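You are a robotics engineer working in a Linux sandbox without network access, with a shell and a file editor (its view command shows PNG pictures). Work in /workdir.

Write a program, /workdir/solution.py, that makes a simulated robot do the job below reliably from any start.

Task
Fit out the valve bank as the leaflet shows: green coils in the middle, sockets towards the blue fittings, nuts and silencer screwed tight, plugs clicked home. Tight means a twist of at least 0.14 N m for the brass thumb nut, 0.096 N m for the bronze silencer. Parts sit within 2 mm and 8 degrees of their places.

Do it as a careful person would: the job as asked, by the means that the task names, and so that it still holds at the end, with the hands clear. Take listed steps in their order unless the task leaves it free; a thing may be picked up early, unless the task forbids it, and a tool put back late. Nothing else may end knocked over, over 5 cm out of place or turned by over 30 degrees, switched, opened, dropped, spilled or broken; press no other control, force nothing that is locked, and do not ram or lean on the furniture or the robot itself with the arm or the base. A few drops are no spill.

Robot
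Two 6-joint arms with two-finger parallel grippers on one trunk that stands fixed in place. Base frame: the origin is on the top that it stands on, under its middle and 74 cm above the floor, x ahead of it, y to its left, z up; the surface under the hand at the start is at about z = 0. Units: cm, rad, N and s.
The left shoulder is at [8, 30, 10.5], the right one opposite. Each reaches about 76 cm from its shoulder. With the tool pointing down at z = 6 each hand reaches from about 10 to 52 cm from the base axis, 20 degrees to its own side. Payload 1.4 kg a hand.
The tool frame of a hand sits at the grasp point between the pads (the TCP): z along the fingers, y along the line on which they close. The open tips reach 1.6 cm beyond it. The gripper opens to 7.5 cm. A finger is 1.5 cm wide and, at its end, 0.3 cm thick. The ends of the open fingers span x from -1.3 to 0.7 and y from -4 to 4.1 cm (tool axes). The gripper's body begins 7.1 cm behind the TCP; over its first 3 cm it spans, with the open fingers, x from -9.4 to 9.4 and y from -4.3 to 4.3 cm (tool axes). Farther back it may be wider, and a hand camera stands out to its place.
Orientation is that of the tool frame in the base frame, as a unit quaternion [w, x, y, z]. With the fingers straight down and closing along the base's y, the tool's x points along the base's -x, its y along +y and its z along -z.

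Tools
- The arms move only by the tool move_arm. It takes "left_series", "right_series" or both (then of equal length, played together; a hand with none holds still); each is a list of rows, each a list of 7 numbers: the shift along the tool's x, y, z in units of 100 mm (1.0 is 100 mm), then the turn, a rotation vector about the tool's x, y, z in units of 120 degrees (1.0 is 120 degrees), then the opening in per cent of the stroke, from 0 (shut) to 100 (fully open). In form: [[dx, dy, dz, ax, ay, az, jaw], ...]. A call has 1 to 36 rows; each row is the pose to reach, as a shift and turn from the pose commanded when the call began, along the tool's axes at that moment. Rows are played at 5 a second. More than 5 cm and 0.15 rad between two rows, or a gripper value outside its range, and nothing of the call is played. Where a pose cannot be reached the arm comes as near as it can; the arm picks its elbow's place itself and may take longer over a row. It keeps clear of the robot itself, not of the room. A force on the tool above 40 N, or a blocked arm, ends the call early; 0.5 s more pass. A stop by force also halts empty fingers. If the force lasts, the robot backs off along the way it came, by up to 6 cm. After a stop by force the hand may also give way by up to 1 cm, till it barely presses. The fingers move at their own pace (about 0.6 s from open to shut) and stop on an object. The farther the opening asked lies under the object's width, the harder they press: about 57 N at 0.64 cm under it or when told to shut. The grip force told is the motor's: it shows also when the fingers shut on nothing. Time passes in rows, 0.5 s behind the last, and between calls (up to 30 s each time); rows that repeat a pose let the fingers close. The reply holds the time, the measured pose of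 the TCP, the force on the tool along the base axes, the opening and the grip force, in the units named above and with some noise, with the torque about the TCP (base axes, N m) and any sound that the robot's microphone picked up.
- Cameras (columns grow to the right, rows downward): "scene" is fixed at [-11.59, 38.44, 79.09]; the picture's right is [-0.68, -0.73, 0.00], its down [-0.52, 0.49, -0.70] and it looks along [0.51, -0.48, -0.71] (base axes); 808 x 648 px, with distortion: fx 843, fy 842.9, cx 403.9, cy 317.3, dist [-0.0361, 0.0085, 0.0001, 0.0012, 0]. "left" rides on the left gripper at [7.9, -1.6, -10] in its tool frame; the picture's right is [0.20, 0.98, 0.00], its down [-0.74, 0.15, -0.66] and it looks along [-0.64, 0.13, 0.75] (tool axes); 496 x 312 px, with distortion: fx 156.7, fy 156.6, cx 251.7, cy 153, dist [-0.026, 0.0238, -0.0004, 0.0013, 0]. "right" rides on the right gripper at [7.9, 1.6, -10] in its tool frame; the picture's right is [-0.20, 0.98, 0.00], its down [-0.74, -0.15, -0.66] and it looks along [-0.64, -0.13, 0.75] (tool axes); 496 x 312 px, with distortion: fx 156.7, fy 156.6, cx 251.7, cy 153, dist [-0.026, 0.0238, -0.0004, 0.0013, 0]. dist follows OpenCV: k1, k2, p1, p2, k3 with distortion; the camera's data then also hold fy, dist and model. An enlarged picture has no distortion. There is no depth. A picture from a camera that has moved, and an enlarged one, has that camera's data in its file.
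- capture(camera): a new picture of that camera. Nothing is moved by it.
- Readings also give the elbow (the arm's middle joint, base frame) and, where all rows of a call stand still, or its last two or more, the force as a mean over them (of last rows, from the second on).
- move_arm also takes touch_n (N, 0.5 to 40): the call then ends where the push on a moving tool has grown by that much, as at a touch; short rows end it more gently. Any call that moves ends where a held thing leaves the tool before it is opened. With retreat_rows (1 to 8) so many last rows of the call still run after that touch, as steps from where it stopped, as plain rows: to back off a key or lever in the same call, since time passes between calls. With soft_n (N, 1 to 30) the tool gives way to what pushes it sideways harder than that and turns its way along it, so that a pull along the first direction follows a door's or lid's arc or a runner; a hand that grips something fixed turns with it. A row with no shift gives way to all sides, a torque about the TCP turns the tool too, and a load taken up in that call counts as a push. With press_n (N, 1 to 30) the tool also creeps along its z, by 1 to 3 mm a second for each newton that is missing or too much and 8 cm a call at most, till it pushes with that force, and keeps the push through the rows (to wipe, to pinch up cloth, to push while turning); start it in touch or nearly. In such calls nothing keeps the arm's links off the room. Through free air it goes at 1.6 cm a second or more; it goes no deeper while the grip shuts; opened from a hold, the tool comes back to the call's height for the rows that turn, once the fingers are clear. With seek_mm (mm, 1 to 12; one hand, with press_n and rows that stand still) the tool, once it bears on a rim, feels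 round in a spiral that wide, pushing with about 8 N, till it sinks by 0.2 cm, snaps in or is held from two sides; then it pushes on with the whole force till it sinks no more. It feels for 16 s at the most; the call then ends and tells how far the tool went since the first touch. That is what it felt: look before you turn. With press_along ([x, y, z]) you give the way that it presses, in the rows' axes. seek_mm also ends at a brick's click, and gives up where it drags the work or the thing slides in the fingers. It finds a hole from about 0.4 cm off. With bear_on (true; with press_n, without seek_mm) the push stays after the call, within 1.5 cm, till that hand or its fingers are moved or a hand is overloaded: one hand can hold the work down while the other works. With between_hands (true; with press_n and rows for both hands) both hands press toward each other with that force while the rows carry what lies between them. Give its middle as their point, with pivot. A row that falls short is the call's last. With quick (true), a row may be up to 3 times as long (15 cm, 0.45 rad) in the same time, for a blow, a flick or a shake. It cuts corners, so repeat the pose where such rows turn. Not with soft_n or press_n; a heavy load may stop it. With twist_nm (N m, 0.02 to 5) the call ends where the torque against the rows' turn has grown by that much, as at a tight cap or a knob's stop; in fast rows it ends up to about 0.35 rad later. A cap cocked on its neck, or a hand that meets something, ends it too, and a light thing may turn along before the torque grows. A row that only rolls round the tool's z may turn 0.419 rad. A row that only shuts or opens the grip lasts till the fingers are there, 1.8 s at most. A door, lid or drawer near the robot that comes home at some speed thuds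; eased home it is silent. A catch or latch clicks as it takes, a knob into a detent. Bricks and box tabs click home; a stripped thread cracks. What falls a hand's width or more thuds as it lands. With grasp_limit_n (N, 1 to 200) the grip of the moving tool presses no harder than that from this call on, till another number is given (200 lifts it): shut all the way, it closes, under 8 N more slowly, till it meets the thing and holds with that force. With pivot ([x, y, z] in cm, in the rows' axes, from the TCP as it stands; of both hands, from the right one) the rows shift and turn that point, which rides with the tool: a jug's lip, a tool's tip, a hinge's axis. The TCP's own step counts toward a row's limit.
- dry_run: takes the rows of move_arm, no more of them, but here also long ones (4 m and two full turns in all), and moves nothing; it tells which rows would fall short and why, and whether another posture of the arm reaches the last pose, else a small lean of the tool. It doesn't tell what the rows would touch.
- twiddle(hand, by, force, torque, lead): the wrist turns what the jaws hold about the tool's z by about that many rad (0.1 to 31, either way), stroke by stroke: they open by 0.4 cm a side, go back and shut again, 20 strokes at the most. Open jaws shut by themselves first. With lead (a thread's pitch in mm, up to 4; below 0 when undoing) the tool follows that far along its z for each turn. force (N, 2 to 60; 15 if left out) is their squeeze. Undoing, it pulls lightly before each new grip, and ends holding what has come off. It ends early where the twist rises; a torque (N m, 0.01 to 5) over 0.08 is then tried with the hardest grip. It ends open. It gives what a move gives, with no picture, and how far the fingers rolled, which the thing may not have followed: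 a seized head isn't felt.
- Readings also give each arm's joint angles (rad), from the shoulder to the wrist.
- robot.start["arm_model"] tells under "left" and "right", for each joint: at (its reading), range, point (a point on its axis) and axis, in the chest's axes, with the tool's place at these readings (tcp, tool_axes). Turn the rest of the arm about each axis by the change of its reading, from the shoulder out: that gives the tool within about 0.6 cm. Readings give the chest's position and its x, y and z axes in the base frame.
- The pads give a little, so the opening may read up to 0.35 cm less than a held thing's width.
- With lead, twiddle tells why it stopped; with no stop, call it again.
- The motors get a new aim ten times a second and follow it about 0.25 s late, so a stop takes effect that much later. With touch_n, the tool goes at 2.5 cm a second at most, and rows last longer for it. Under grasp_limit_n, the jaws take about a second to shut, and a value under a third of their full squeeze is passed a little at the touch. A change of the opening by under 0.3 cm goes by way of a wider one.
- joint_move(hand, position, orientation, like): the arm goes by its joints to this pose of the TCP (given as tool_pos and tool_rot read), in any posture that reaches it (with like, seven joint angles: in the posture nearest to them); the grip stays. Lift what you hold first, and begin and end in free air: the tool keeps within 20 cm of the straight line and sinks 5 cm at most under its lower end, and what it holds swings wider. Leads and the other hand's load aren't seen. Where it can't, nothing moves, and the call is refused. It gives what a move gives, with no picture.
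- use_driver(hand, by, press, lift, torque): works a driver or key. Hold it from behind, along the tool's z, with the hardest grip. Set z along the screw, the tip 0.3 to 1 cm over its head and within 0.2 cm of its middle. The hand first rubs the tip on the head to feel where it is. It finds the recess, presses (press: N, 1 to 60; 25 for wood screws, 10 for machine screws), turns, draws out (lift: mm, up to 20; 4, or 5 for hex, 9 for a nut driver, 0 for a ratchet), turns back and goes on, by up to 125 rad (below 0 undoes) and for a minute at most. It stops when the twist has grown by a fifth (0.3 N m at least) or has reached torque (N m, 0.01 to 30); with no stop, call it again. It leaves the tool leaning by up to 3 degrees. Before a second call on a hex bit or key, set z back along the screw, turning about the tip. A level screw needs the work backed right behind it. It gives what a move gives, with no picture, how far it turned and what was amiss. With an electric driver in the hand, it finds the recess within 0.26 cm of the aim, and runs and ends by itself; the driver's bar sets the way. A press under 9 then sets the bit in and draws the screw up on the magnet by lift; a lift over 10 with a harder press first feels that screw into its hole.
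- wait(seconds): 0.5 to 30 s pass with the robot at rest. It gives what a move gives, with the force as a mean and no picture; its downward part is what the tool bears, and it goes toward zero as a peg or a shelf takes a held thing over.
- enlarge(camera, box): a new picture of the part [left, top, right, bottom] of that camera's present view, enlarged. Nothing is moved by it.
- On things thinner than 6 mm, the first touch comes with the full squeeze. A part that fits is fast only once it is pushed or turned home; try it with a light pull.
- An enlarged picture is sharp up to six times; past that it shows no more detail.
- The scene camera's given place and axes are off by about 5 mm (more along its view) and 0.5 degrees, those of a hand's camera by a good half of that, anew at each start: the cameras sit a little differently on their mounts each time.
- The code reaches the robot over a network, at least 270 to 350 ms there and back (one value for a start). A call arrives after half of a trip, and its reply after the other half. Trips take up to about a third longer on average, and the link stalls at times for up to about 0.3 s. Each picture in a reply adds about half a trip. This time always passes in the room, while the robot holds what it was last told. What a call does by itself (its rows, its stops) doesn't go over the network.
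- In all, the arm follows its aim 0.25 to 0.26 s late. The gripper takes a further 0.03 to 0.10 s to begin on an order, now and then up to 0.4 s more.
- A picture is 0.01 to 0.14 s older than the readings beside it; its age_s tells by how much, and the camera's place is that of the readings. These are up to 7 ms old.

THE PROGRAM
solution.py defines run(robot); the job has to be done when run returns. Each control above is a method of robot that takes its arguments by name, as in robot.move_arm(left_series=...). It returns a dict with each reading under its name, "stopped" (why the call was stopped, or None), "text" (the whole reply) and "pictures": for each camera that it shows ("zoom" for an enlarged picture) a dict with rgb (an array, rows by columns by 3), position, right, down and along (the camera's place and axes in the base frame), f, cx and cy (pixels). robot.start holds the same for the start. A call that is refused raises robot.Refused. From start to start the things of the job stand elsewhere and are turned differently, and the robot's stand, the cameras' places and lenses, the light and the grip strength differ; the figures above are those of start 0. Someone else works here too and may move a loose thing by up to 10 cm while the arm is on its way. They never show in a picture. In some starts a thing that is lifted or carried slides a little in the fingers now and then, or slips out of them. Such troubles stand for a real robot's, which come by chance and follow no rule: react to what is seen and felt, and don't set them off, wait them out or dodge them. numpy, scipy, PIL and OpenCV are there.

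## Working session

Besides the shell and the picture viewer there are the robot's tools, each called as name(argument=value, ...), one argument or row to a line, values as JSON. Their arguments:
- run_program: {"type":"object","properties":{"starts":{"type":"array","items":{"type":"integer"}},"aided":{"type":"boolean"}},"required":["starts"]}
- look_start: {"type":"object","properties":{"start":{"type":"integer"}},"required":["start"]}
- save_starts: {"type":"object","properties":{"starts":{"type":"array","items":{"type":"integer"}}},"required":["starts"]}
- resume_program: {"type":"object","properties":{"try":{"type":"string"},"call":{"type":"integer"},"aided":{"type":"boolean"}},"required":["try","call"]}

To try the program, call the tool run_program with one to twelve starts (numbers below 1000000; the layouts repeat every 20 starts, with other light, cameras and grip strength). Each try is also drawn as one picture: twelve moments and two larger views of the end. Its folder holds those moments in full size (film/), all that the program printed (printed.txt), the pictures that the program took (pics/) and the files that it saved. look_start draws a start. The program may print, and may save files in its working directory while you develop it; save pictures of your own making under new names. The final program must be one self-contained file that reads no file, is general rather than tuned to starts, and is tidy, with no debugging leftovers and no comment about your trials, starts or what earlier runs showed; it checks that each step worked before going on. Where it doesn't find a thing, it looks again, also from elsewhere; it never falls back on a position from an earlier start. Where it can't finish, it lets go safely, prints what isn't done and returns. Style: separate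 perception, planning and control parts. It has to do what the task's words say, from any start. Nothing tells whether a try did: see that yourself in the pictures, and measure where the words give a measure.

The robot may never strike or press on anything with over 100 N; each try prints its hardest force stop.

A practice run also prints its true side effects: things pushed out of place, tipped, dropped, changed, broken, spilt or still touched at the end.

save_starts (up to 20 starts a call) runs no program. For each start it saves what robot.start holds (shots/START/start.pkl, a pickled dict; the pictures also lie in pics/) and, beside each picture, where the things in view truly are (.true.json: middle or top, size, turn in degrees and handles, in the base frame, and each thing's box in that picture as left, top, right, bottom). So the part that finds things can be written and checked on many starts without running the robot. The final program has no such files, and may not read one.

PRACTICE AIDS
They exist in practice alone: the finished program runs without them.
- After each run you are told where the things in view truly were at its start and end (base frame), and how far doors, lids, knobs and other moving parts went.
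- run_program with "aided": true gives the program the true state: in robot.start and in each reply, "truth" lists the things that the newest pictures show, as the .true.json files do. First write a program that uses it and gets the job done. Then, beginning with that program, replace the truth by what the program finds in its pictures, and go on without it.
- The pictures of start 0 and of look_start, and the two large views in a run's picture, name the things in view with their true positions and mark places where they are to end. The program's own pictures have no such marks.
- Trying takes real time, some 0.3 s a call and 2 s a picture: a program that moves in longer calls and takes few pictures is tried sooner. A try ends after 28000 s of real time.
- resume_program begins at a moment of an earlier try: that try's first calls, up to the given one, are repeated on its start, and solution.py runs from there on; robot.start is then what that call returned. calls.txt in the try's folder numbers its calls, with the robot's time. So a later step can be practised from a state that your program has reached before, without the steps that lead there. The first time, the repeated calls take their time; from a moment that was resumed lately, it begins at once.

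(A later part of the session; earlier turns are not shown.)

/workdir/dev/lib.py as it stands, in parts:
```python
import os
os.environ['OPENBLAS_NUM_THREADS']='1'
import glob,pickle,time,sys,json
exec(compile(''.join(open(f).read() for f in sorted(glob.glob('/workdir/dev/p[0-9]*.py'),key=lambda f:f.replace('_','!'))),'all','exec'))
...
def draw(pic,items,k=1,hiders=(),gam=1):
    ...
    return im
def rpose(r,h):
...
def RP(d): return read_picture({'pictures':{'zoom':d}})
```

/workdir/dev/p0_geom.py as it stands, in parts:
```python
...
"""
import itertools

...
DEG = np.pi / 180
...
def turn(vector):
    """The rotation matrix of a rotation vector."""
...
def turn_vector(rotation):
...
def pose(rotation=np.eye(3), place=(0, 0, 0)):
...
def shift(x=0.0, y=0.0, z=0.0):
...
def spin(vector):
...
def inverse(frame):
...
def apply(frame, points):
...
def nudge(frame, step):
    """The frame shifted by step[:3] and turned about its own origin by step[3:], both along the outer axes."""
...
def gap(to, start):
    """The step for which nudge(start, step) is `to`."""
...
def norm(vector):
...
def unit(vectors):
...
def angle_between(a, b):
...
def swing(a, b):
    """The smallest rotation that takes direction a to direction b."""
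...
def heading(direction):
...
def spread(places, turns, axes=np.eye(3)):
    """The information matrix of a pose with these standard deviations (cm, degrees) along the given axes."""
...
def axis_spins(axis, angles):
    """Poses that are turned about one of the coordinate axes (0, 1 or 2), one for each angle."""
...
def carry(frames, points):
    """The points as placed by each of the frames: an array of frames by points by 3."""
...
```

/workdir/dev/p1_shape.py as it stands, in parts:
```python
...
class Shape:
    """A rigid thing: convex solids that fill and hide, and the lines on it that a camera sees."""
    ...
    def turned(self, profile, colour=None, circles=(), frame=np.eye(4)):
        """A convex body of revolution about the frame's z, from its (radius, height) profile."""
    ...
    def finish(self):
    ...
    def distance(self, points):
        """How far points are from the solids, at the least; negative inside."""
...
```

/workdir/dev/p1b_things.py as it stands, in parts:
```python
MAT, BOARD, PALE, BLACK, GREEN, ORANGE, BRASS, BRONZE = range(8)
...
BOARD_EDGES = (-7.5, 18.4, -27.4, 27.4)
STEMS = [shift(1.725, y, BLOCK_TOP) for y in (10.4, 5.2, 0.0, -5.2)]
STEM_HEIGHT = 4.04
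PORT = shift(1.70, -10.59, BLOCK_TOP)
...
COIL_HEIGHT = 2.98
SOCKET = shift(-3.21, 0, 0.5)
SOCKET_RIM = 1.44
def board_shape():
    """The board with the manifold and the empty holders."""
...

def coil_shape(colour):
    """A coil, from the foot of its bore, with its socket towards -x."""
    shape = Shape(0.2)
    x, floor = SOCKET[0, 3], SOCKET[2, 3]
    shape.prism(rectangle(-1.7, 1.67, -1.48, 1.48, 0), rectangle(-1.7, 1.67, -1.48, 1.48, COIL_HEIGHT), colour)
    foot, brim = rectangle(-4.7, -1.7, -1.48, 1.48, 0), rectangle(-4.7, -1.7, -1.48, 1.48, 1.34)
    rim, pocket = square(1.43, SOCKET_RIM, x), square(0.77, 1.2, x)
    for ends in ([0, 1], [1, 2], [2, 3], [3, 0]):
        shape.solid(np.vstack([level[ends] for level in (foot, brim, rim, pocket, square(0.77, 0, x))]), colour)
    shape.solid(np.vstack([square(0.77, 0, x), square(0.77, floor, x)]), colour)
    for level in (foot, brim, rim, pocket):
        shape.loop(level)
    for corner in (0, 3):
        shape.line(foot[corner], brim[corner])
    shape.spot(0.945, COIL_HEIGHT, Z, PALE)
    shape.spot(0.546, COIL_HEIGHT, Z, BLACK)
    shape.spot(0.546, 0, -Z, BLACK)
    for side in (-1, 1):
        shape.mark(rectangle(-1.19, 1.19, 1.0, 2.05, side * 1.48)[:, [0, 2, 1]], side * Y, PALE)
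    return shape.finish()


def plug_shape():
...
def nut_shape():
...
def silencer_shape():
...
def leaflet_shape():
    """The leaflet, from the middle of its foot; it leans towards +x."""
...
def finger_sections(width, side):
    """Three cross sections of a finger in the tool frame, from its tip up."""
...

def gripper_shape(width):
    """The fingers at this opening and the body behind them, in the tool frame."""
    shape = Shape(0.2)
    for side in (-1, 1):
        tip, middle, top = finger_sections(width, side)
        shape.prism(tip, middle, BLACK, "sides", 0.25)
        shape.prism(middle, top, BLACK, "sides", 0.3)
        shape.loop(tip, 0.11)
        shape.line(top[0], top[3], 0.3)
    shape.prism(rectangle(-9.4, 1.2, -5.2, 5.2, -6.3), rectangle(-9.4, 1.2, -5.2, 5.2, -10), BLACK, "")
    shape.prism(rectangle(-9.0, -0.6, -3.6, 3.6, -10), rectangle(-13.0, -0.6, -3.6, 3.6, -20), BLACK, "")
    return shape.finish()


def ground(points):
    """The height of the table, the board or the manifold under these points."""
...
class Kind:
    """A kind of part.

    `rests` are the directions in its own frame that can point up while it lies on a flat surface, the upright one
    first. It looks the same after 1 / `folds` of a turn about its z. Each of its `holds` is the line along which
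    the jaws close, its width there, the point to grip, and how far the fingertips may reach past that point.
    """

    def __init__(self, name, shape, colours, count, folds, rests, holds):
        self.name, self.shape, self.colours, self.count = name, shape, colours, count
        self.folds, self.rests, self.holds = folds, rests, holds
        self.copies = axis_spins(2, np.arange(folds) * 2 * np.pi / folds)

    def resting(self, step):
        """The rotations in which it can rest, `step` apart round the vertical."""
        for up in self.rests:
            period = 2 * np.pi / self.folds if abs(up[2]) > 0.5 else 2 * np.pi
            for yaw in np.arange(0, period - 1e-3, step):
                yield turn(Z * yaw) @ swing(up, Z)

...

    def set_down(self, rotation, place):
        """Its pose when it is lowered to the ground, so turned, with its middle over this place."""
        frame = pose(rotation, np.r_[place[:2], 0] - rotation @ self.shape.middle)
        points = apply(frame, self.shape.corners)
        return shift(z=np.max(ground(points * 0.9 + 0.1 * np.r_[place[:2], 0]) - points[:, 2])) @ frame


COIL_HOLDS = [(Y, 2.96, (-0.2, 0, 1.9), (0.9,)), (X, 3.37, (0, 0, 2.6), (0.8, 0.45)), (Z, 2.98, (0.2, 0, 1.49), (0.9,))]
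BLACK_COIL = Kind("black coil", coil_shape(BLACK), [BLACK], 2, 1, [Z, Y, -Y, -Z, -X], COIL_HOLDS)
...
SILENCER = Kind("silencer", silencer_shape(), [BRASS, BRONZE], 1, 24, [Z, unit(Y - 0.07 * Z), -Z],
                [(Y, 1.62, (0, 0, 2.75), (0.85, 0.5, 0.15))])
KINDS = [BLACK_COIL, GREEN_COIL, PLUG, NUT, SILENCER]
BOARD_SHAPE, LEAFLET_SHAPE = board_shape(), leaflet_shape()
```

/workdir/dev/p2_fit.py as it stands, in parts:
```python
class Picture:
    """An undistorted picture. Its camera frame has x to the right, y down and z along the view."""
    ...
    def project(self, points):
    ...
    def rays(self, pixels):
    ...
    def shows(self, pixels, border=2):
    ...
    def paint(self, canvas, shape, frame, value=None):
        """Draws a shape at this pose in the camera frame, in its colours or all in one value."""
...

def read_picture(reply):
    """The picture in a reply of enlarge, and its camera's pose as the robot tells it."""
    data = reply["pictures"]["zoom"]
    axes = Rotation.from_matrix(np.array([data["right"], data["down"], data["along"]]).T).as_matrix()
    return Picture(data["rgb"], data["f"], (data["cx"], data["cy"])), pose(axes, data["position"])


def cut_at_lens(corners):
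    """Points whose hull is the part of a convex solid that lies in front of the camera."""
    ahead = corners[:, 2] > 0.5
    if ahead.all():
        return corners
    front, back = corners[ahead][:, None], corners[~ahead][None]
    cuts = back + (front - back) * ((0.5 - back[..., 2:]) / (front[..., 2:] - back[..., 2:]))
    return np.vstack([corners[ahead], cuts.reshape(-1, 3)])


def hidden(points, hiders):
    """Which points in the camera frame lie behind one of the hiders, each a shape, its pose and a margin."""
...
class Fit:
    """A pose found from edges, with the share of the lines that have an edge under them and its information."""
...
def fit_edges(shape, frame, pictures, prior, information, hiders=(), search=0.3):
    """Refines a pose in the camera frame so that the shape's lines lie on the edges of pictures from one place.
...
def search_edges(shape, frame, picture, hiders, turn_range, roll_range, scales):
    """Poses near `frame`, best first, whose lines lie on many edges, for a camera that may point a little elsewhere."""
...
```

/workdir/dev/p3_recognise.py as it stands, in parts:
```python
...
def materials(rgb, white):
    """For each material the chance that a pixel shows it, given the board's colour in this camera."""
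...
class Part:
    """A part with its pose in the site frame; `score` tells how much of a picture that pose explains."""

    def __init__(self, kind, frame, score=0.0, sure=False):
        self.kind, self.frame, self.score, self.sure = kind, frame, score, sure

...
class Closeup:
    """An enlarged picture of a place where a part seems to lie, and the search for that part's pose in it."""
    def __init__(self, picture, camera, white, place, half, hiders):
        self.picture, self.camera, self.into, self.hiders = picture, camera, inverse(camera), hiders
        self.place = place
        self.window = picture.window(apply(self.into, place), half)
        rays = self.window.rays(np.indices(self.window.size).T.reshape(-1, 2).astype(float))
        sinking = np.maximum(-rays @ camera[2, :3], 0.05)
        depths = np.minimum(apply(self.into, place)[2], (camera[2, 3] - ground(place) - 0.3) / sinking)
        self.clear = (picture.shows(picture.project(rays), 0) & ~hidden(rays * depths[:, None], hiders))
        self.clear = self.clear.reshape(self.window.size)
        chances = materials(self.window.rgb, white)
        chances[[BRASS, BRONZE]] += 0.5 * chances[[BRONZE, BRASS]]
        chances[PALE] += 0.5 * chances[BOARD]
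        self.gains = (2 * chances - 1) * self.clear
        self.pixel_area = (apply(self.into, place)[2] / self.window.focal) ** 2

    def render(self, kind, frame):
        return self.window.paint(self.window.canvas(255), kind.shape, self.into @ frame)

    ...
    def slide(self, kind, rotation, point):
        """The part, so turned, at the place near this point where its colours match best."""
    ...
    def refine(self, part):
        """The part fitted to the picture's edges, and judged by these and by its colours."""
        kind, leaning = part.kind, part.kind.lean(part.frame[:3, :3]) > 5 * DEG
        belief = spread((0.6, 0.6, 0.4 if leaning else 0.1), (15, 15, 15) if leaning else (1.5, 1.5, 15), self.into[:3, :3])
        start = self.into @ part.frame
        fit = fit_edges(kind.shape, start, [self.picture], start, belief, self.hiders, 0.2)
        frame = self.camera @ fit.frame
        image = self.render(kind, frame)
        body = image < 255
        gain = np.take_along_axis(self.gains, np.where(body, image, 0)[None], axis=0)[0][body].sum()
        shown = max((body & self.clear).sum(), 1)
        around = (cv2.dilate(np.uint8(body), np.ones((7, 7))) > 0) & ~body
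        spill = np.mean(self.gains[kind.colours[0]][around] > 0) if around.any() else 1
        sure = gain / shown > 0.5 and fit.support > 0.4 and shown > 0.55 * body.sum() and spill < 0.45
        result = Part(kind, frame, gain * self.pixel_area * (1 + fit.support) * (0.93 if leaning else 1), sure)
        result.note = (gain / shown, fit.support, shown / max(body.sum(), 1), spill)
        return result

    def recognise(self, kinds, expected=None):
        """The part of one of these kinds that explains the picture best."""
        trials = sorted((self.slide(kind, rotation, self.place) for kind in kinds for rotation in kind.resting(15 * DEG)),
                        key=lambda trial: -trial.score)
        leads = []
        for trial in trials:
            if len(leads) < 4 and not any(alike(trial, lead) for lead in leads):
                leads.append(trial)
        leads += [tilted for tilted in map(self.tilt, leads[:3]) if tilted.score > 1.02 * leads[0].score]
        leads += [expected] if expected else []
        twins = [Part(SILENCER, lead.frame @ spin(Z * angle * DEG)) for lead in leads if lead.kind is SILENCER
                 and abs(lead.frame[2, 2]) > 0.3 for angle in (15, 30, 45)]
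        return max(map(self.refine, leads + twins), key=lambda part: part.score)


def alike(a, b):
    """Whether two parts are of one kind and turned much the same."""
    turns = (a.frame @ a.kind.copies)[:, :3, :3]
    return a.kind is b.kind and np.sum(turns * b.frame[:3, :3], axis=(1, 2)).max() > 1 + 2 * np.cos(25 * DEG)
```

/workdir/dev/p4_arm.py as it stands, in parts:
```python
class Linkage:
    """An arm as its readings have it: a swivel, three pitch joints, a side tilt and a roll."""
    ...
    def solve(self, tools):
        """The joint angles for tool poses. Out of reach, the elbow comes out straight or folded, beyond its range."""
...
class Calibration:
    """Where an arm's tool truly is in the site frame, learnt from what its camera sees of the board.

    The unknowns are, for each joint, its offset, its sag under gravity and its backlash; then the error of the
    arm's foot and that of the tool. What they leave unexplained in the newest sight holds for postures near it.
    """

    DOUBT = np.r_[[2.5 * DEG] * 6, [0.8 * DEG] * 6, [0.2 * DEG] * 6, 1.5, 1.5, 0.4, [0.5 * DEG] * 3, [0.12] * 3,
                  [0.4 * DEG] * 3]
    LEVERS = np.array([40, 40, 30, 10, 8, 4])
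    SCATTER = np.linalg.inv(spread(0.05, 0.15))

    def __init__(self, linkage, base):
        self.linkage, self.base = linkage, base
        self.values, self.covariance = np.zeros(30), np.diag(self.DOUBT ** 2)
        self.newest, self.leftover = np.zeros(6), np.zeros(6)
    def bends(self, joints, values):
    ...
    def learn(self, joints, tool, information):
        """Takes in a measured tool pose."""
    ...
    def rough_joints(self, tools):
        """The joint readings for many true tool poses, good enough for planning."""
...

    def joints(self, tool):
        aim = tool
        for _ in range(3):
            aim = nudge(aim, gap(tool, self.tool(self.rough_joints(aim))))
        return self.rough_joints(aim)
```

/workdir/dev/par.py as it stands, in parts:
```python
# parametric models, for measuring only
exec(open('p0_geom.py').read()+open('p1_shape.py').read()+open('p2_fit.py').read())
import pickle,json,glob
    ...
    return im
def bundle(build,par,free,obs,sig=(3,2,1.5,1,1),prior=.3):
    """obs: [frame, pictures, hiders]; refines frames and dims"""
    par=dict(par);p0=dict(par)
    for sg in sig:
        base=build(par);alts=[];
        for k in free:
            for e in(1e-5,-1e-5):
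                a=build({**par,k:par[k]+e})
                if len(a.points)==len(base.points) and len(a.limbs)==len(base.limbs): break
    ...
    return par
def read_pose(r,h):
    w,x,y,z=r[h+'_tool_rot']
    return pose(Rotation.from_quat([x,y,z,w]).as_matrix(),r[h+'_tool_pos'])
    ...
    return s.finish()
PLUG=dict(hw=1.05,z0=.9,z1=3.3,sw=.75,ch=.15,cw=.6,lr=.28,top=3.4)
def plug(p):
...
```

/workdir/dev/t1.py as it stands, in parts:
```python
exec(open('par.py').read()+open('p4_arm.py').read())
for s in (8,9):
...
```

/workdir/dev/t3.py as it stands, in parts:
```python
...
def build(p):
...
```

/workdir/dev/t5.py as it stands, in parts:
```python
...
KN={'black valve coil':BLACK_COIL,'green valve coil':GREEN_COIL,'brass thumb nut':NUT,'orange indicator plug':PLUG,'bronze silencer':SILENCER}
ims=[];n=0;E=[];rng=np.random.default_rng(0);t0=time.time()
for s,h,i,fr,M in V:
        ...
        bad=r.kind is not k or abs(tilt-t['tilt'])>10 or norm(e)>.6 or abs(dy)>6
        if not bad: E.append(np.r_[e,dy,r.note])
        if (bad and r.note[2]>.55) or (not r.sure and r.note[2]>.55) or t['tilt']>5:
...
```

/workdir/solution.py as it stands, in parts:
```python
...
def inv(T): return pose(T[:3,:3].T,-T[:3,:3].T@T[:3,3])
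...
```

View /workdir/v/a.png

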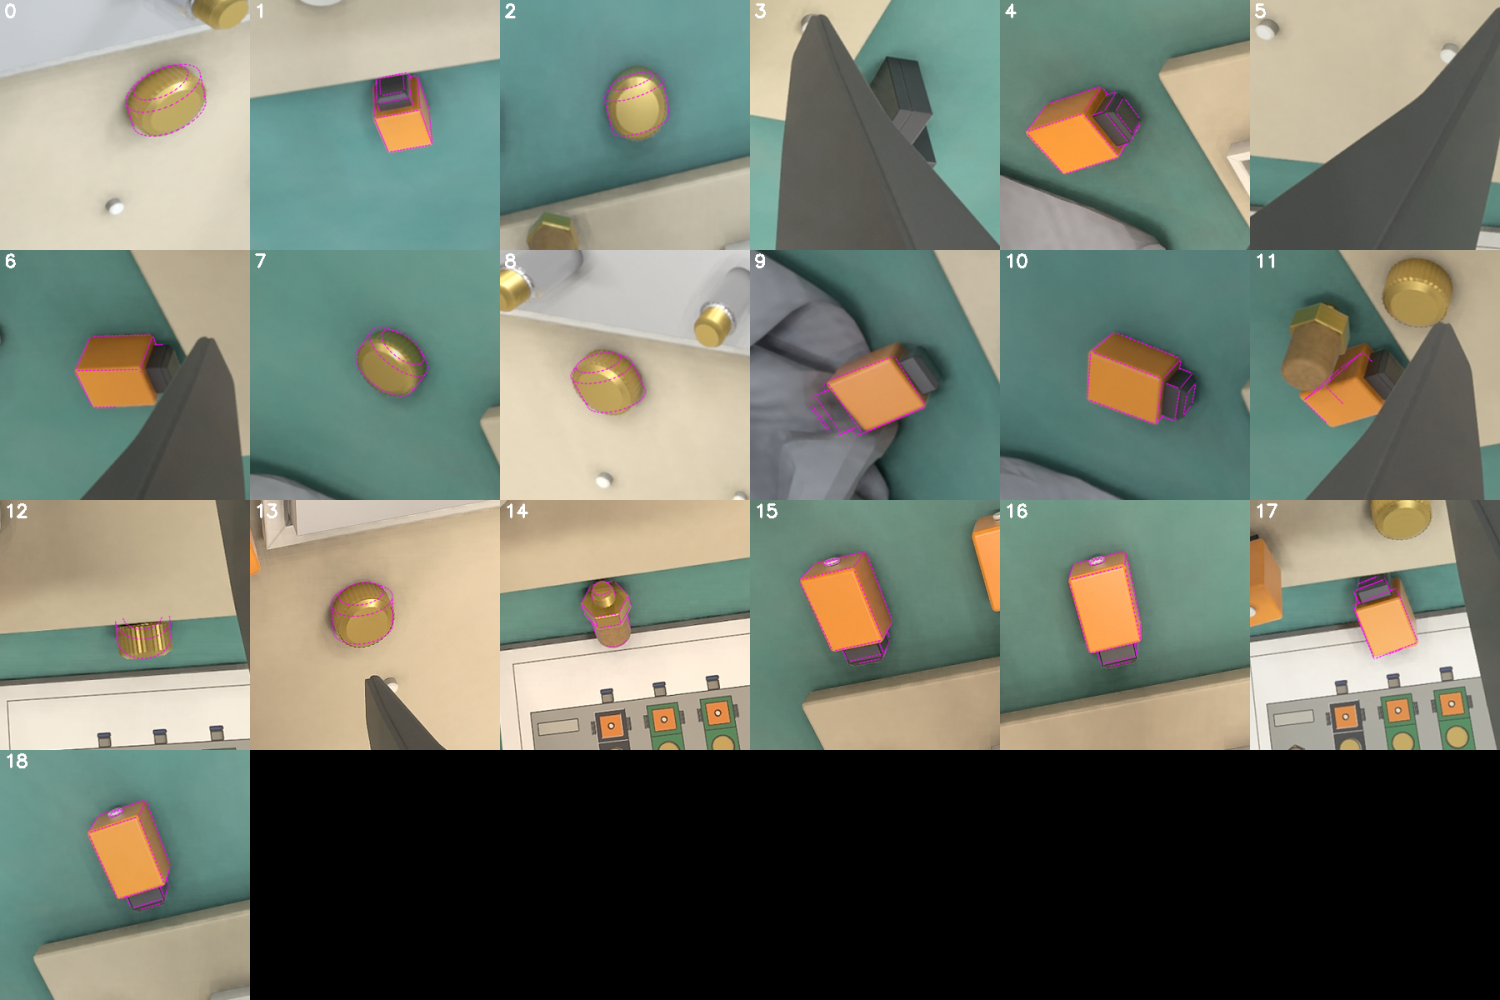

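```bash
cd /workdir/dev; python3 - <<'E'
s=open('p3_recognise.py').read()
a=s.index('    def recognise(')
s=s[:a]+'''    def recognise(self, kinds, expected=None):
        """The part of one of these kinds that explains the picture best."""
        leads = []
        for kind, up in ((kind, up) for kind in kinds for up in kind.rests):
            trials = ranked(self.slide(kind, rotation, self.place) for rotation in kind.turned_up(up, 15 * DEG))
            leads += distinct(trials, 3)
        leads = [lead for lead in ranked(leads) if lead.score >= 0.6 * max(one.score for one in leads)][:6]
        tilted = ranked(map(self.tilt, leads[:4]))
        leads += distinct([one for one in tilted if one.kind.lean(one.frame) > 5 * DEG], 3) + ([expected] if expected else [])
        leads += [Part(SILENCER, lead.frame @ spin(Z * angle * DEG)) for lead in leads[:2] if lead.kind is SILENCER
                  and abs(lead.frame[2, 2]) > 0.3 for angle in (15, 30, 45)]
        return ranked(map(self.refine, leads))[0] if leads else Part(kinds[0], shift(*self.place))


def ranked(parts):
    return sorted(parts, key=lambda part: -part.score)


def distinct(parts, count):
    """The first few of these parts that are not turned much like one before them."""
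    kept = []
    for part in parts:
        turns = (part.frame @ part.kind.copies)[:, :3, :3]
        if all(np.sum(turns * other.frame[:3, :3], axis=(1, 2)).max() < 1 + 2 * np.cos(35 * DEG) for other in kept):
            kept.append(part)
    return kept[:count]
'''
s=s.replace("kind.lean(part.frame[:3, :3])","kind.lean(part.frame)").replace("(1 + fit.support) * (0.93 if leaning else 1)","(0.3 + fit.support) * (0.88 if leaning else 1)")
open('p3_recognise.py','w').write(s)
s=open('p1b_things.py').read()
a=s.index('    def resting(');b=s.index('    def set_down')
s=s[:a]+'''    def turned_up(self, up, step):
        """The rotations that point this direction of it up, `step` apart round the vertical."""
        period = 2 * np.pi / self.folds if abs(up[2]) > 0.5 else 2 * np.pi
        return [turn(Z * yaw) @ swing(up, Z) for yaw in np.arange(0, period - 1e-3, step)]

    def lean(self, frame):
        """By what angle it is off lying flat."""
        if self.folds > 4:
            return min(abs(angle_between(frame[2, :3], Z) - angle_between(up, Z)) for up in self.rests)
        return min(angle_between((frame @ copy)[2, :3], up) for copy in self.copies for up in self.rests)

'''+s[b:]
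open('p1b_things.py','w').write(s)
E
sed -i 's/        if not bad: E.append(np.r_\[e,dy,r.note\])/        if not hasattr(r,"note"): continue\n        if not bad: E.append(np.r_[e,dy,r.note]);OB.append((k.name,r.frame,P,fr,hid,t["tilt"]))/; s/^ims=\[\];n=0/OB=[];ims=[];n=0/; s/ or t\[.tilt.\]>5:/ or 5<t["tilt"]<85:/' t5.py; cat >> t5.py <<'E'
src=open('par.py').read();exec(src[src.index('def bundle'):src.index('def read_pose')]);exec(src[src.index('PLUG=dict'):].replace('PLUG=','PL=').replace('NUT=','NU=').replace('SIL=','SI='))
for name,build,p0 in(('plug',plug,dict(hw=1.02,z0=.8,z1=3.3,sw=.735,ch=.23,cw=.52,lr=.28,top=3.4)),('nut',nut,dict(r=1.085,h=1.15,tr=.78,top=1.4,hr=.44))):
    ob=[]
    for nm,F,P,fr,hid,tl in OB:
        if nm!=name or 5<tl<85: continue
        F=F.copy();g=float(ground(F[:3,3]));F[2,3]=g+(1.05 if tl>5 else 0)
        ob.append([fr@F,[P],hid,fr@F,spread((.5,.5,.04),(.5,.5,10),fr[:3,:3])])
    bundle(build,p0,list(p0),ob,(3,2,1.5,1,1,1),.2)
E
python3 t5.py
```

```text
0 10 4 plug -> plug BAD True tilt 59/74 [ 0.26 -0.09  0.13] 0 [0.77 0.67 1.   0.09]
1 16 4 nut -> nut BAD True tilt 89/43 [-0.69 -0.02 -0.12] 0 [0.59 0.49 0.74 0.04]
2 19 4 plug -> plug BAD True tilt 44/69 [ 0.09 -0.15  0.25] 0 [0.68 0.56 1.   0.04]
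3 19 4 silencer -> silencer  False tilt 0/0 [-0.34  0.02  0.  ] 0 [0.48 0.27 0.99 0.14]
104 89 0.2990340498777536 [0.06 0.04 0.01 0.04 0.71 0.7  0.93 0.01] [0.08 0.09 0.03 0.76 0.1  0.08 0.17 0.04] [-0.04 -0.03 -0.02 -1.48  0.53  0.6   0.59  0.  ]
support 0.80 hw=1.016 z0=0.833 z1=3.322 sw=0.713 ch=0.215 cw=0.547 lr=0.292 top=3.517
support 0.77 r=1.090 h=1.046 tr=0.775 top=1.312 hr=0.440?
```

```bash
cd /workdir/dev; cat >> p3_recognise.py <<'E'


class HeldCloseup(Closeup):
    """A closeup of a part between the jaws. Poses are in the tool frame, where the pads leave it one way to turn."""

    def floor(self):
        return None

    def lay(self, kind, rotation, point):
        return pose(rotation, point - rotation @ kind.shape.middle)

    def belief(self, part):
        return spread((0.4, 0.3, 0.4), (2, 10, 2), self.into[:3, :3]), 1.0

    def recognise(self, kinds, expected=None):
        kind, rotation = expected.kind, expected.frame[:3, :3]
        best = ranked(map(self.refine, (expected, self.slide(kind, rotation, expected.middle))))[0]
        if best.support > 0.6 and best.sure:
            return best
        trials = [self.slide(kind, turn(Y * angle) @ rotation, expected.middle) for angle in np.arange(0, 360, 12) * DEG]
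        if kind is SILENCER:
            trials = ranked(trials)[:1]
            trials = [Part(kind, trials[0].frame @ spin(Z * angle * DEG)) for angle in (0, 15, 30, 45)]
            return ranked([best, *map(self.refine, trials)])[0]
        return ranked([best, *map(self.refine, distinct(ranked(trials), 4))])[0]


def find_board(picture, camera):
    """The site frame in the base frame, from the board's outline on the mat, and how well that outline matched."""
    cell, half = 0.5, np.array([22.0, 36.0])
    middle = np.array([(BOARD_EDGES[0] + BOARD_EDGES[1]) / 2, 0, 0])

    def plane(xs, ys):
        return np.stack([*np.meshgrid(xs, ys, indexing="ij"), np.full((len(xs), len(ys)), BOARD_TOP)], axis=-1)

    points = plane(np.arange(-5, 75, cell), np.arange(-65, 65, cell))
    pixels = picture.project(apply(inverse(camera), points))
    red, green, blue = np.moveaxis(cv2.remap(picture.smooth, np.float32(pixels), None, cv2.INTER_LINEAR) + 4, -1, 0)
    mat = (red < 0.75 * green) & (blue < 1.15 * green) & (blue > 0.75 * green)
    wood = (red > 0.95 * green) & (blue < 0.85 * red) & (green > 80)
    found = []
    for yaw in np.arange(-30, 30.1, 1.5) * DEG:
        local = plane(*(np.arange(-one, one + 0.1, cell) for one in half)) @ turn(Z * yaw) + middle
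        outside = np.max(np.abs(local - middle)[..., :2] - (BOARD_EDGES[1] - middle[0], BOARD_EDGES[3]), axis=-1)
        inner, outer = (outside < 0) & (outside > -3), (outside > 0) & (outside < 3)
        scores = cv2.matchTemplate(np.float32(wood) - mat, np.float32(inner) - outer, cv2.TM_CCORR) / (inner | outer).sum()
        corner = np.unravel_index(scores.argmax(), scores.shape)
        found.append((float(scores.max()), pose(turn(Z * yaw), np.r_[points[corner][:2] + half, 0]) @ shift(*-middle)))
    score, frame = max(found, key=lambda one: one[0])
    return frame, score
E
python3 - <<'E'
s=open('p3_recognise.py').read()
s=s.replace('''        sinking = np.maximum(-rays @ camera[2, :3], 0.05)
        depths = np.minimum(apply(self.into, place)[2], (camera[2, 3] - ground(place) - 0.3) / sinking)
        self.clear = (picture.shows(picture.project(rays), 0) & ~hidden(rays * depths[:, None], hiders))
''','''        self.clear = picture.shows(picture.project(rays), 0) & ~hidden(rays * self.depths(rays)[:, None], hiders)
''').replace('''    def render(self, kind, frame):''','''    def depths(self, rays):
        """How far along each ray something must be, at the most, to hide the part."""
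        sinking = np.maximum(-rays @ self.camera[2, :3], 0.05)
        return np.minimum(apply(self.into, self.place)[2], (self.camera[2, 3] - ground(self.place) - 0.3) / sinking)

    def belief(self, part):
        """How firmly a fit is held to this pose, and how likely such a pose is."""
        if part.kind.lean(part.frame) > 5 * DEG:
            return spread((0.6, 0.6, 0.4), 15, self.into[:3, :3]), 0.88
        return spread((0.6, 0.6, 0.1), (1.5, 1.5, 15), self.into[:3, :3]), 1.0

    def render(self, kind, frame):''').replace('''    def floor(self):
        return None
''','''    def depths(self, rays):
        return np.full(len(rays), apply(self.into, self.place)[2] - 0.5)
''')
a=s.index('        kind, leaning = part.kind');b=s.index('        fit = fit_edges(kind.shape')
s=s[:a]+"        kind, start, (belief, likelihood) = part.kind, self.into @ part.frame, self.belief(part)\n"+s[b:]
s=s.replace("(0.3 + fit.support) * (0.88 if leaning else 1), sure)","(0.3 + fit.support) * likelihood, fit.support, sure)")
s=s.replace('''score=0.0, sure=False):
        self.kind, self.frame, self.score, self.sure = kind, frame, score, sure''','''score=0.0, support=0.0, sure=False):
        self.kind, self.frame, self.score, self.support, self.sure = kind, frame, score, support, sure''')
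open('p3_recognise.py','w').write(s)
E
cat > t6.py <<'E'
from lib import *
for s in range(20):
    st=pickle.load(open(f'../shots/{s}/start.pkl','rb'));P,cam=RP(st['pictures']['scene']);t=time.time()
    F,sc=find_board(P,cam);print(s,F[:2,3]+[5.5,0],'%.1f %.2f %.1fs'%(heading(F[:3,0])/DEG,sc,time.time()-t),end=' | ')
print()
for s in (8,9,14):
  st,obs=None,[]
  L=pickle.load(open(f'../runs/007_start{s}/log.pkl','rb'))
  for i,(n,k,r,tag) in enumerate(L):
    if n=='enlarge' and k['box'][0]==0: obs.append((tag,L[i-1][2],RP(r['pictures']['zoom']),RP(L[i+1][2]['pictures']['zoom'])[0]))
  for h in('left','right'):
    E=[]
    for tag,r,(W,cam),Zm in [o for o in obs if o[0]==h][:12:2]:
        M=inverse(rpose(r,h))@cam;w=r[h+'_gripper_width'];G=gripper_shape(w);p=inverse(M);I=spread(.25,.4)
        f=fit_edges(G,p,[W],p,I,(),.4);f=fit_edges(G,f.frame,[W,Zm],p,I,(),.15);e=gap(f.frame,p);E.append(np.r_[e[:3],e[3:]/DEG,f.support,w])
    E=np.array(E);print(s,h,E.mean(0),E.std(0))
E
python3 t6.py
```

```text
0 [36.55 -8.64] 1.5 0.66 0.1s | 1 [36.55  5.14] -1.5 0.51 0.1s | 2 [32.05 -1.86] -1.5 0.79 0.1s | 3 [35.55  4.14] -1.5 0.58 0.1s | 4 [35.55 12.  ] 0.0 0.73 0.1s | 5 [35.55 12.86] 1.5 0.64 0.1s | 6 [35.05  8.5 ] 0.0 0.55 0.1s | 7 [36.05  3.14] -1.5 0.51 0.1s | 8 [38.55  1.64] -1.5 0.71 0.1s | 9 [31.55  3.  ] 0.0 0.62 0.1s | 10 [35.55 -8.5 ] 0.0 0.62 0.1s | 11 [35.05  2.5 ] 0.0 0.78 0.1s | 12 [31.05 -1.86] -1.5 0.60 0.1s | 13 [28.55  1.14] -1.5 0.51 0.1s | 14 [36.05  2.5 ] 0.0 0.76 0.1s | 15 [31.05  8.64] -1.5 0.64 0.1s | 16 [29.55  6.5 ] 0.0 0.80 0.1s | 17 [29.55 -1.5 ] 0.0 0.82 0.1s | 18 [37.05  2.5 ] 0.0 0.77 0.1s | 19 [34.55  2.  ] 0.0 0.80 0.1s | 
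8 left [ 0.1   0.16 -0.06 -0.08  0.11  0.13  0.73  4.86] [0.03 0.03 0.06 0.1  0.09 0.08 0.11 2.93]
8 right [ 0.17  0.04  0.16 -0.15 -0.16 -0.33  0.71  4.87] [0.04 0.04 0.11 0.09 0.12 0.19 0.11 2.95]
9 left [-0.08  0.2   0.02 -0.    0.05  0.02  0.74  4.86] [0.02 0.03 0.03 0.11 0.05 0.03 0.1  2.93]
9 right [ 0.19  0.07 -0.   -0.14 -0.16 -0.16  0.73  4.86] [0.05 0.06 0.04 0.06 0.13 0.1  0.12 2.93]
14 left [ 0.05  0.35 -0.05  0.05  0.07  0.12  0.75  4.87] [0.03 0.03 0.07 0.12 0.09 0.1  0.08 2.94]
14 right [-0.12  0.24 -0.21 -0.1  -0.16 -0.07  0.73  4.87] [0.03 0.08 0.15 0.07 0.07 0.12 0.1  2.94]
```

```bash
cd /workdir/dev; cat > p5_scene.py <<'E'


CELL, MAP_CORNER, MAP_SIZE = 0.2, np.array([-42.0, -66.0]), np.array([440, 660])
MAP = np.dstack([*(MAP_CORNER[:, None, None] + CELL * (np.indices(MAP_SIZE) + 0.5)), np.zeros(MAP_SIZE)])


def disc(radius):
    return cv2.getStructuringElement(cv2.MORPH_ELLIPSE, (2 * round(radius / CELL) + 1,) * 2)


class Scene:
    """What is known of the table: the loose and the fitted parts, the leaflet, and where the mat lies bare."""

    def __init__(self):
        self.loose, self.fitted = [], []
        self.leaflet, self.leaflet_found = shift(BOARD_EDGES[1] + 3), False
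        self.bare = (np.abs(MAP[..., 1]) < 30) & (MAP[..., 0] < BOARD_EDGES[1] + 3)
        self.covered = np.zeros(MAP_SIZE, bool)
        self.posts = []     # the robot's own trunk and feet: place, radius, height

    def heap(self):
        """The likely height of whatever lies on the mat and is too large to be a part."""
        large = cv2.morphologyEx(np.uint8(~self.bare), cv2.MORPH_OPEN, disc(2.0))
        large[apply(inverse(self.leaflet), MAP)[..., 0] > 0] &= np.uint8(np.abs(MAP[..., 1]) > 33)[
            apply(inverse(self.leaflet), MAP)[..., 0] > 0]
        large[MAP[..., 0] < -24] = 0
        inward = cv2.distanceTransform(large, cv2.DIST_L2, 3) * CELL
        return np.where(large, np.minimum(1.5 + 1.6 * inward, 15), -5).astype(np.float32)

    def within_reach(self, place):
        on_post = any(norm((place - post)[:2]) < radius for post, radius, _ in self.posts)
        return -26 < place[0] < 30 and abs(place[1]) < 46 and not on_post


class Eye:
    """A hand's camera. It finds its own place from the board, and then the parts."""

    def __init__(self, robot, arm, scene):
        self.robot, self.arm, self.scene = robot, arm, scene
        told = robot.start["pictures"][arm.side]
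        self.size = np.array(np.shape(told["rgb"])[1::-1])
        self.told_mount = inverse(arm.read) @ told_camera(told)
        self.mount, self.mount_information = self.told_mount, spread(0.25, 0.4)
        self.white, self.wide, self.chances, self.located = np.array([182.0, 170.0, 140.0]), None, None, False

    @property
    def camera(self):
        return self.arm.tool @ self.mount

    def shoot(self, corner, size):
        box = [int(round(edge)) for edge in (*corner, *(corner + size))]
        picture, camera = read_picture(self.robot.enlarge(camera=self.arm.side, box=box))
        self.arm.read = camera @ inverse(self.told_mount)
        return picture

    def zoom(self, place, half):
        """An enlarged picture of what lies within `half` cm round a place in the site frame."""
        local = apply(inverse(self.camera), place)
        height = 2 * half * self.wide.focal * norm(local) / max(local[2], 2) ** 2
        size = self.size * np.clip(height / self.size[1], 1 / 6, 1)
        return self.shoot(np.clip(self.wide.project(local) - size / 2, 0, self.size - size), size)

    def hand_hiders(self, margin=0.15):
        into, held = inverse(self.mount), self.arm.held
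        hiders = [(gripper_shape(round(self.arm.width, 1)), into, margin)]
        return hiders + ([(held.kind.shape, into @ held.frame, 0.3)] if held else [])

    def hiders(self, without=None):
        into = inverse(self.camera)
        parts = [part for part in self.scene.loose + self.scene.fitted if part is not without]
        return self.hand_hiders() + [(part.kind.shape, into @ part.frame, 0.05) for part in parts]

    def find_mount(self):
        """Corrects the camera's place on the tool from the fingers that it sees."""
        self.wide = self.shoot(np.zeros(2), self.size)
        pictures = [self.wide, self.zoom(apply(self.arm.tool, -0.5 * Z), 2 + self.arm.width / 5)]
        shape, known = gripper_shape(round(self.arm.width, 2)), inverse(self.mount)
        fit = fit_edges(shape, known, pictures[:1], known, self.mount_information, search=0.4)
        fit = fit_edges(shape, fit.frame, pictures, known, self.mount_information, search=0.15)
        if fit.support > 0.45:
            self.mount, self.mount_information = inverse(fit.frame), self.mount_information + 0.1 * fit.information

    def look(self, *zooms):
        """Takes a wide picture and enlarged ones (each a place and a half width), and finds the camera's place."""
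        self.wide = self.shoot(np.zeros(2), self.size)
        pictures = [self.zoom(*zoom) for zoom in zooms]
        self.located = self.locate([self.wide] + pictures)
        if self.located:
            seen = self.wide.paint(self.wide.canvas(255), BOARD_SHAPE, inverse(self.camera))
            board = self.wide.smooth[(seen == BOARD) & ~self.covered(self.hiders())]
            if len(board) > 6000:
                self.white = np.median(board, axis=0) * 165 / np.median(board, axis=0).mean()
        self.chances = materials(self.wide.smooth, self.white)
        return pictures

    def locate(self, pictures):
        arm, hiders, expected = self.arm, self.hiders(), inverse(self.camera)
        rotation, doubt = expected[:3, :3], arm.calibration.doubt(arm.joints)
        effect = -np.block([[rotation, rotation @ np.cross(np.eye(3), arm.tool[:3, 3])], [0 * rotation, rotation]])
        belief = np.linalg.inv(4 * effect @ doubt @ effect.T)
        starts, lost = [expected], np.trace(doubt[3:, 3:]) > (1.5 * DEG) ** 2
        if lost:
            starts = search_edges(BOARD_SHAPE, expected, self.wide, hiders, 14 * DEG, 9 * DEG, np.arange(-4, 5) * 0.03)[:6]
        fits = [fit_edges(BOARD_SHAPE, start, [self.wide], expected, belief, hiders, search)
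                for start in starts for search in (0.3, 0.7)]
        fit = max(fits, key=lambda one: one.support, default=Fit(expected))
        if len(pictures) > 1:
            fit = fit_edges(BOARD_SHAPE, fit.frame, pictures, expected, belief, hiders, 0.1)
        self.note = (fit.support, fit.count, gap(inverse(self.mount @ fit.frame), arm.tool))
        if fit.support < 0.5 or fit.count < (250 if lost else 60):
            return False
        arm.calibration.learn(arm.joints, inverse(self.mount @ fit.frame), 0.2 * effect.T @ fit.information @ effect)
        return True

    def covered(self, hiders, rim=2):
        """The pixels of the wide picture that show these shapes."""
        canvas = self.wide.canvas()
        for shape, frame, _ in hiders:
            self.wide.paint(canvas, shape, frame, 1)
        return cv2.dilate(canvas, np.ones((2 * rim + 1,) * 2)) > 0

    def map_mat(self):
        """Notes where the wide picture shows bare mat."""
        local = apply(inverse(self.camera), MAP)
        pixels = np.float32(self.wide.project(local))
        self.scene.bare |= (cv2.remap(self.chances[MAT], pixels, None, cv2.INTER_LINEAR) > 0.6) & (local[..., 2] > 3)

    def leaflet_evidence(self, frames):
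        """For each of these poses of the leaflet, how much of its lower outline has paper inside and mat outside."""
        along, up = np.linspace(-20.5, 20.5, 42), np.outer(np.linspace(0.5, 4, 8), turn(Y * 27 * DEG) @ Z)
        inside = np.vstack([np.outer(along, Y) + up[0], up + 20.4 * Y, up - 20.4 * Y])
        outside = np.vstack([np.outer(along, Y) - 0.6 * X, up + 21.6 * Y, up - 21.6 * Y])
        shares = []
        for points, image in ((inside, self.chances[PALE]), (outside, self.chances[MAT])):
            pixels = np.float32(self.wide.project(carry(inverse(self.camera) @ frames, points)))
            shares.append(cv2.remap(image, pixels, None, cv2.INTER_LINEAR))
        return np.sum(shares[0] * shares[1], axis=1)

    def closeup(self, kinds, place, picture=None, expected=None):
        """The part that lies at a place."""
        half = max(kind.shape.radius for kind in kinds) + 1
        picture = picture or self.zoom(place, half + 0.3)
        hiders = self.hiders(expected) + [(BOARD_SHAPE, inverse(self.camera), -0.15)]
        return Closeup(picture, self.camera, self.white, place, half, hiders).recognise(kinds, expected)

    def held_part(self, picture=None):
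        """The part between the jaws, with its pose in the tool frame."""
        held = self.arm.held
        half = held.kind.shape.radius + 1
        picture = picture or self.zoom(apply(self.arm.tool, held.middle), half)
        hiders = self.hand_hiders(-0.02)[:1]
        return HeldCloseup(picture, self.mount, self.white, held.middle, half, hiders).recognise([held.kind], held)

    def is_gone(self, part):
        """Whether the wide picture shows that a part is no longer where it was."""
        local = apply(inverse(self.camera), part.middle)
        if local[2] < 4 or norm(local) > 38 or not self.wide.shows(self.wide.project(local), 8):
            return False
        body = self.wide.paint(self.wide.canvas(255), part.kind.shape, inverse(self.camera) @ part.frame)
        body = np.isin(body, part.kind.colours)
        shown = body & ~self.covered(self.hiders(part))
        if shown.sum() < 0.6 * body.sum() + 10 or hidden(local[None], [(BOARD_SHAPE, inverse(self.camera), 0.2)])[0]:
            return False
        return self.chances[part.kind.colours][:, shown].sum(axis=0).mean() < 0.3

    def strays(self, kinds):
        """Places where the wide picture has a patch in the colour of these kinds that no known thing explains."""
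        camera, places = self.camera, []
        known = self.covered(self.hiders() + [(LEAFLET_SHAPE, inverse(camera) @ self.scene.leaflet, 0),
                                              (STEMS_SHAPE, inverse(camera), 0)])
        colours = sorted({colour for kind in kinds for colour in kind.colours})
        mask = cv2.morphologyEx(np.uint8((self.chances[colours].sum(axis=0) > 0.5) & ~known), cv2.MORPH_OPEN, np.ones((3, 3)))
        _, _, stats, centres = cv2.connectedComponentsWithStats(cv2.morphologyEx(mask, cv2.MORPH_CLOSE, np.ones((3, 3))))
        radius = min(kind.shape.radius for kind in kinds)
        for count, ray in zip(stats[1:, cv2.CC_STAT_AREA], self.wide.rays(centres[1:])):
            direction, place = camera[:3, :3] @ ray, camera[:3, 3]
            for _ in range(2):
                depth = (camera[2, 3] - ground(place) - 1.3) / max(-direction[2], 0.01)
                place = camera[:3, 3] + depth * direction
            area = count * (depth / self.wide.focal) ** 2 / norm(ray)
            if 0.3 < area / radius ** 2 < 9 and depth * norm(ray) < 45 and self.scene.within_reach(place):
                places.append(place)
        return sorted(places, key=lambda place: norm(place - camera[:3, 3]))
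E
python3 - <<'E'
s=open('p2_fit.py').read()
a=s.index('def read_picture');b=s.index('def cut_at_lens')
s=s[:a]+'''def told_camera(data):
    """The pose of a picture's camera in the base frame, as the robot tells it."""
    axes = Rotation.from_matrix(np.array([data["right"], data["down"], data["along"]]).T).as_matrix()
    return pose(axes, data["position"])


def read_picture(reply):
    data = reply["pictures"]["zoom"]
    return Picture(data["rgb"], data["f"], (data["cx"], data["cy"])), told_camera(data)


'''+s[b:]
open('p2_fit.py','w').write(s)
s=open('p1b_things.py').read()
s=s.replace('def gripper_shape(width):','@functools.lru_cache(maxsize=None)\ndef gripper_shape(width):')
s=s.replace('def coil_shape','''def stems_shape():
    shape = Shape(1.0)
    for stem in STEMS:
        shape.turned([(0.5, 2.7), (0.5, STEM_HEIGHT + 0.1)], BRASS, [], stem)
    return shape.finish()


def coil_shape''').replace("BOARD_SHAPE, LEAFLET_SHAPE = board_shape(), leaflet_shape()","BOARD_SHAPE, STEMS_SHAPE, LEAFLET_SHAPE = board_shape(), stems_shape(), leaflet_shape()")
a=s.index('COIL_HOLDS =');b=s.index('KINDS =')
s=s[:a]+'''COIL_HOLDS = [(Y, 2.96, (-0.2, 0, 1.9), [(0.9, 0)]), (X, 3.37, (0, 0, 2.6), [(0.8, 0), (0.45, 0)]),
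              (Z, 2.98, (0.2, 0, 1.49), [(0.9, 0)])]
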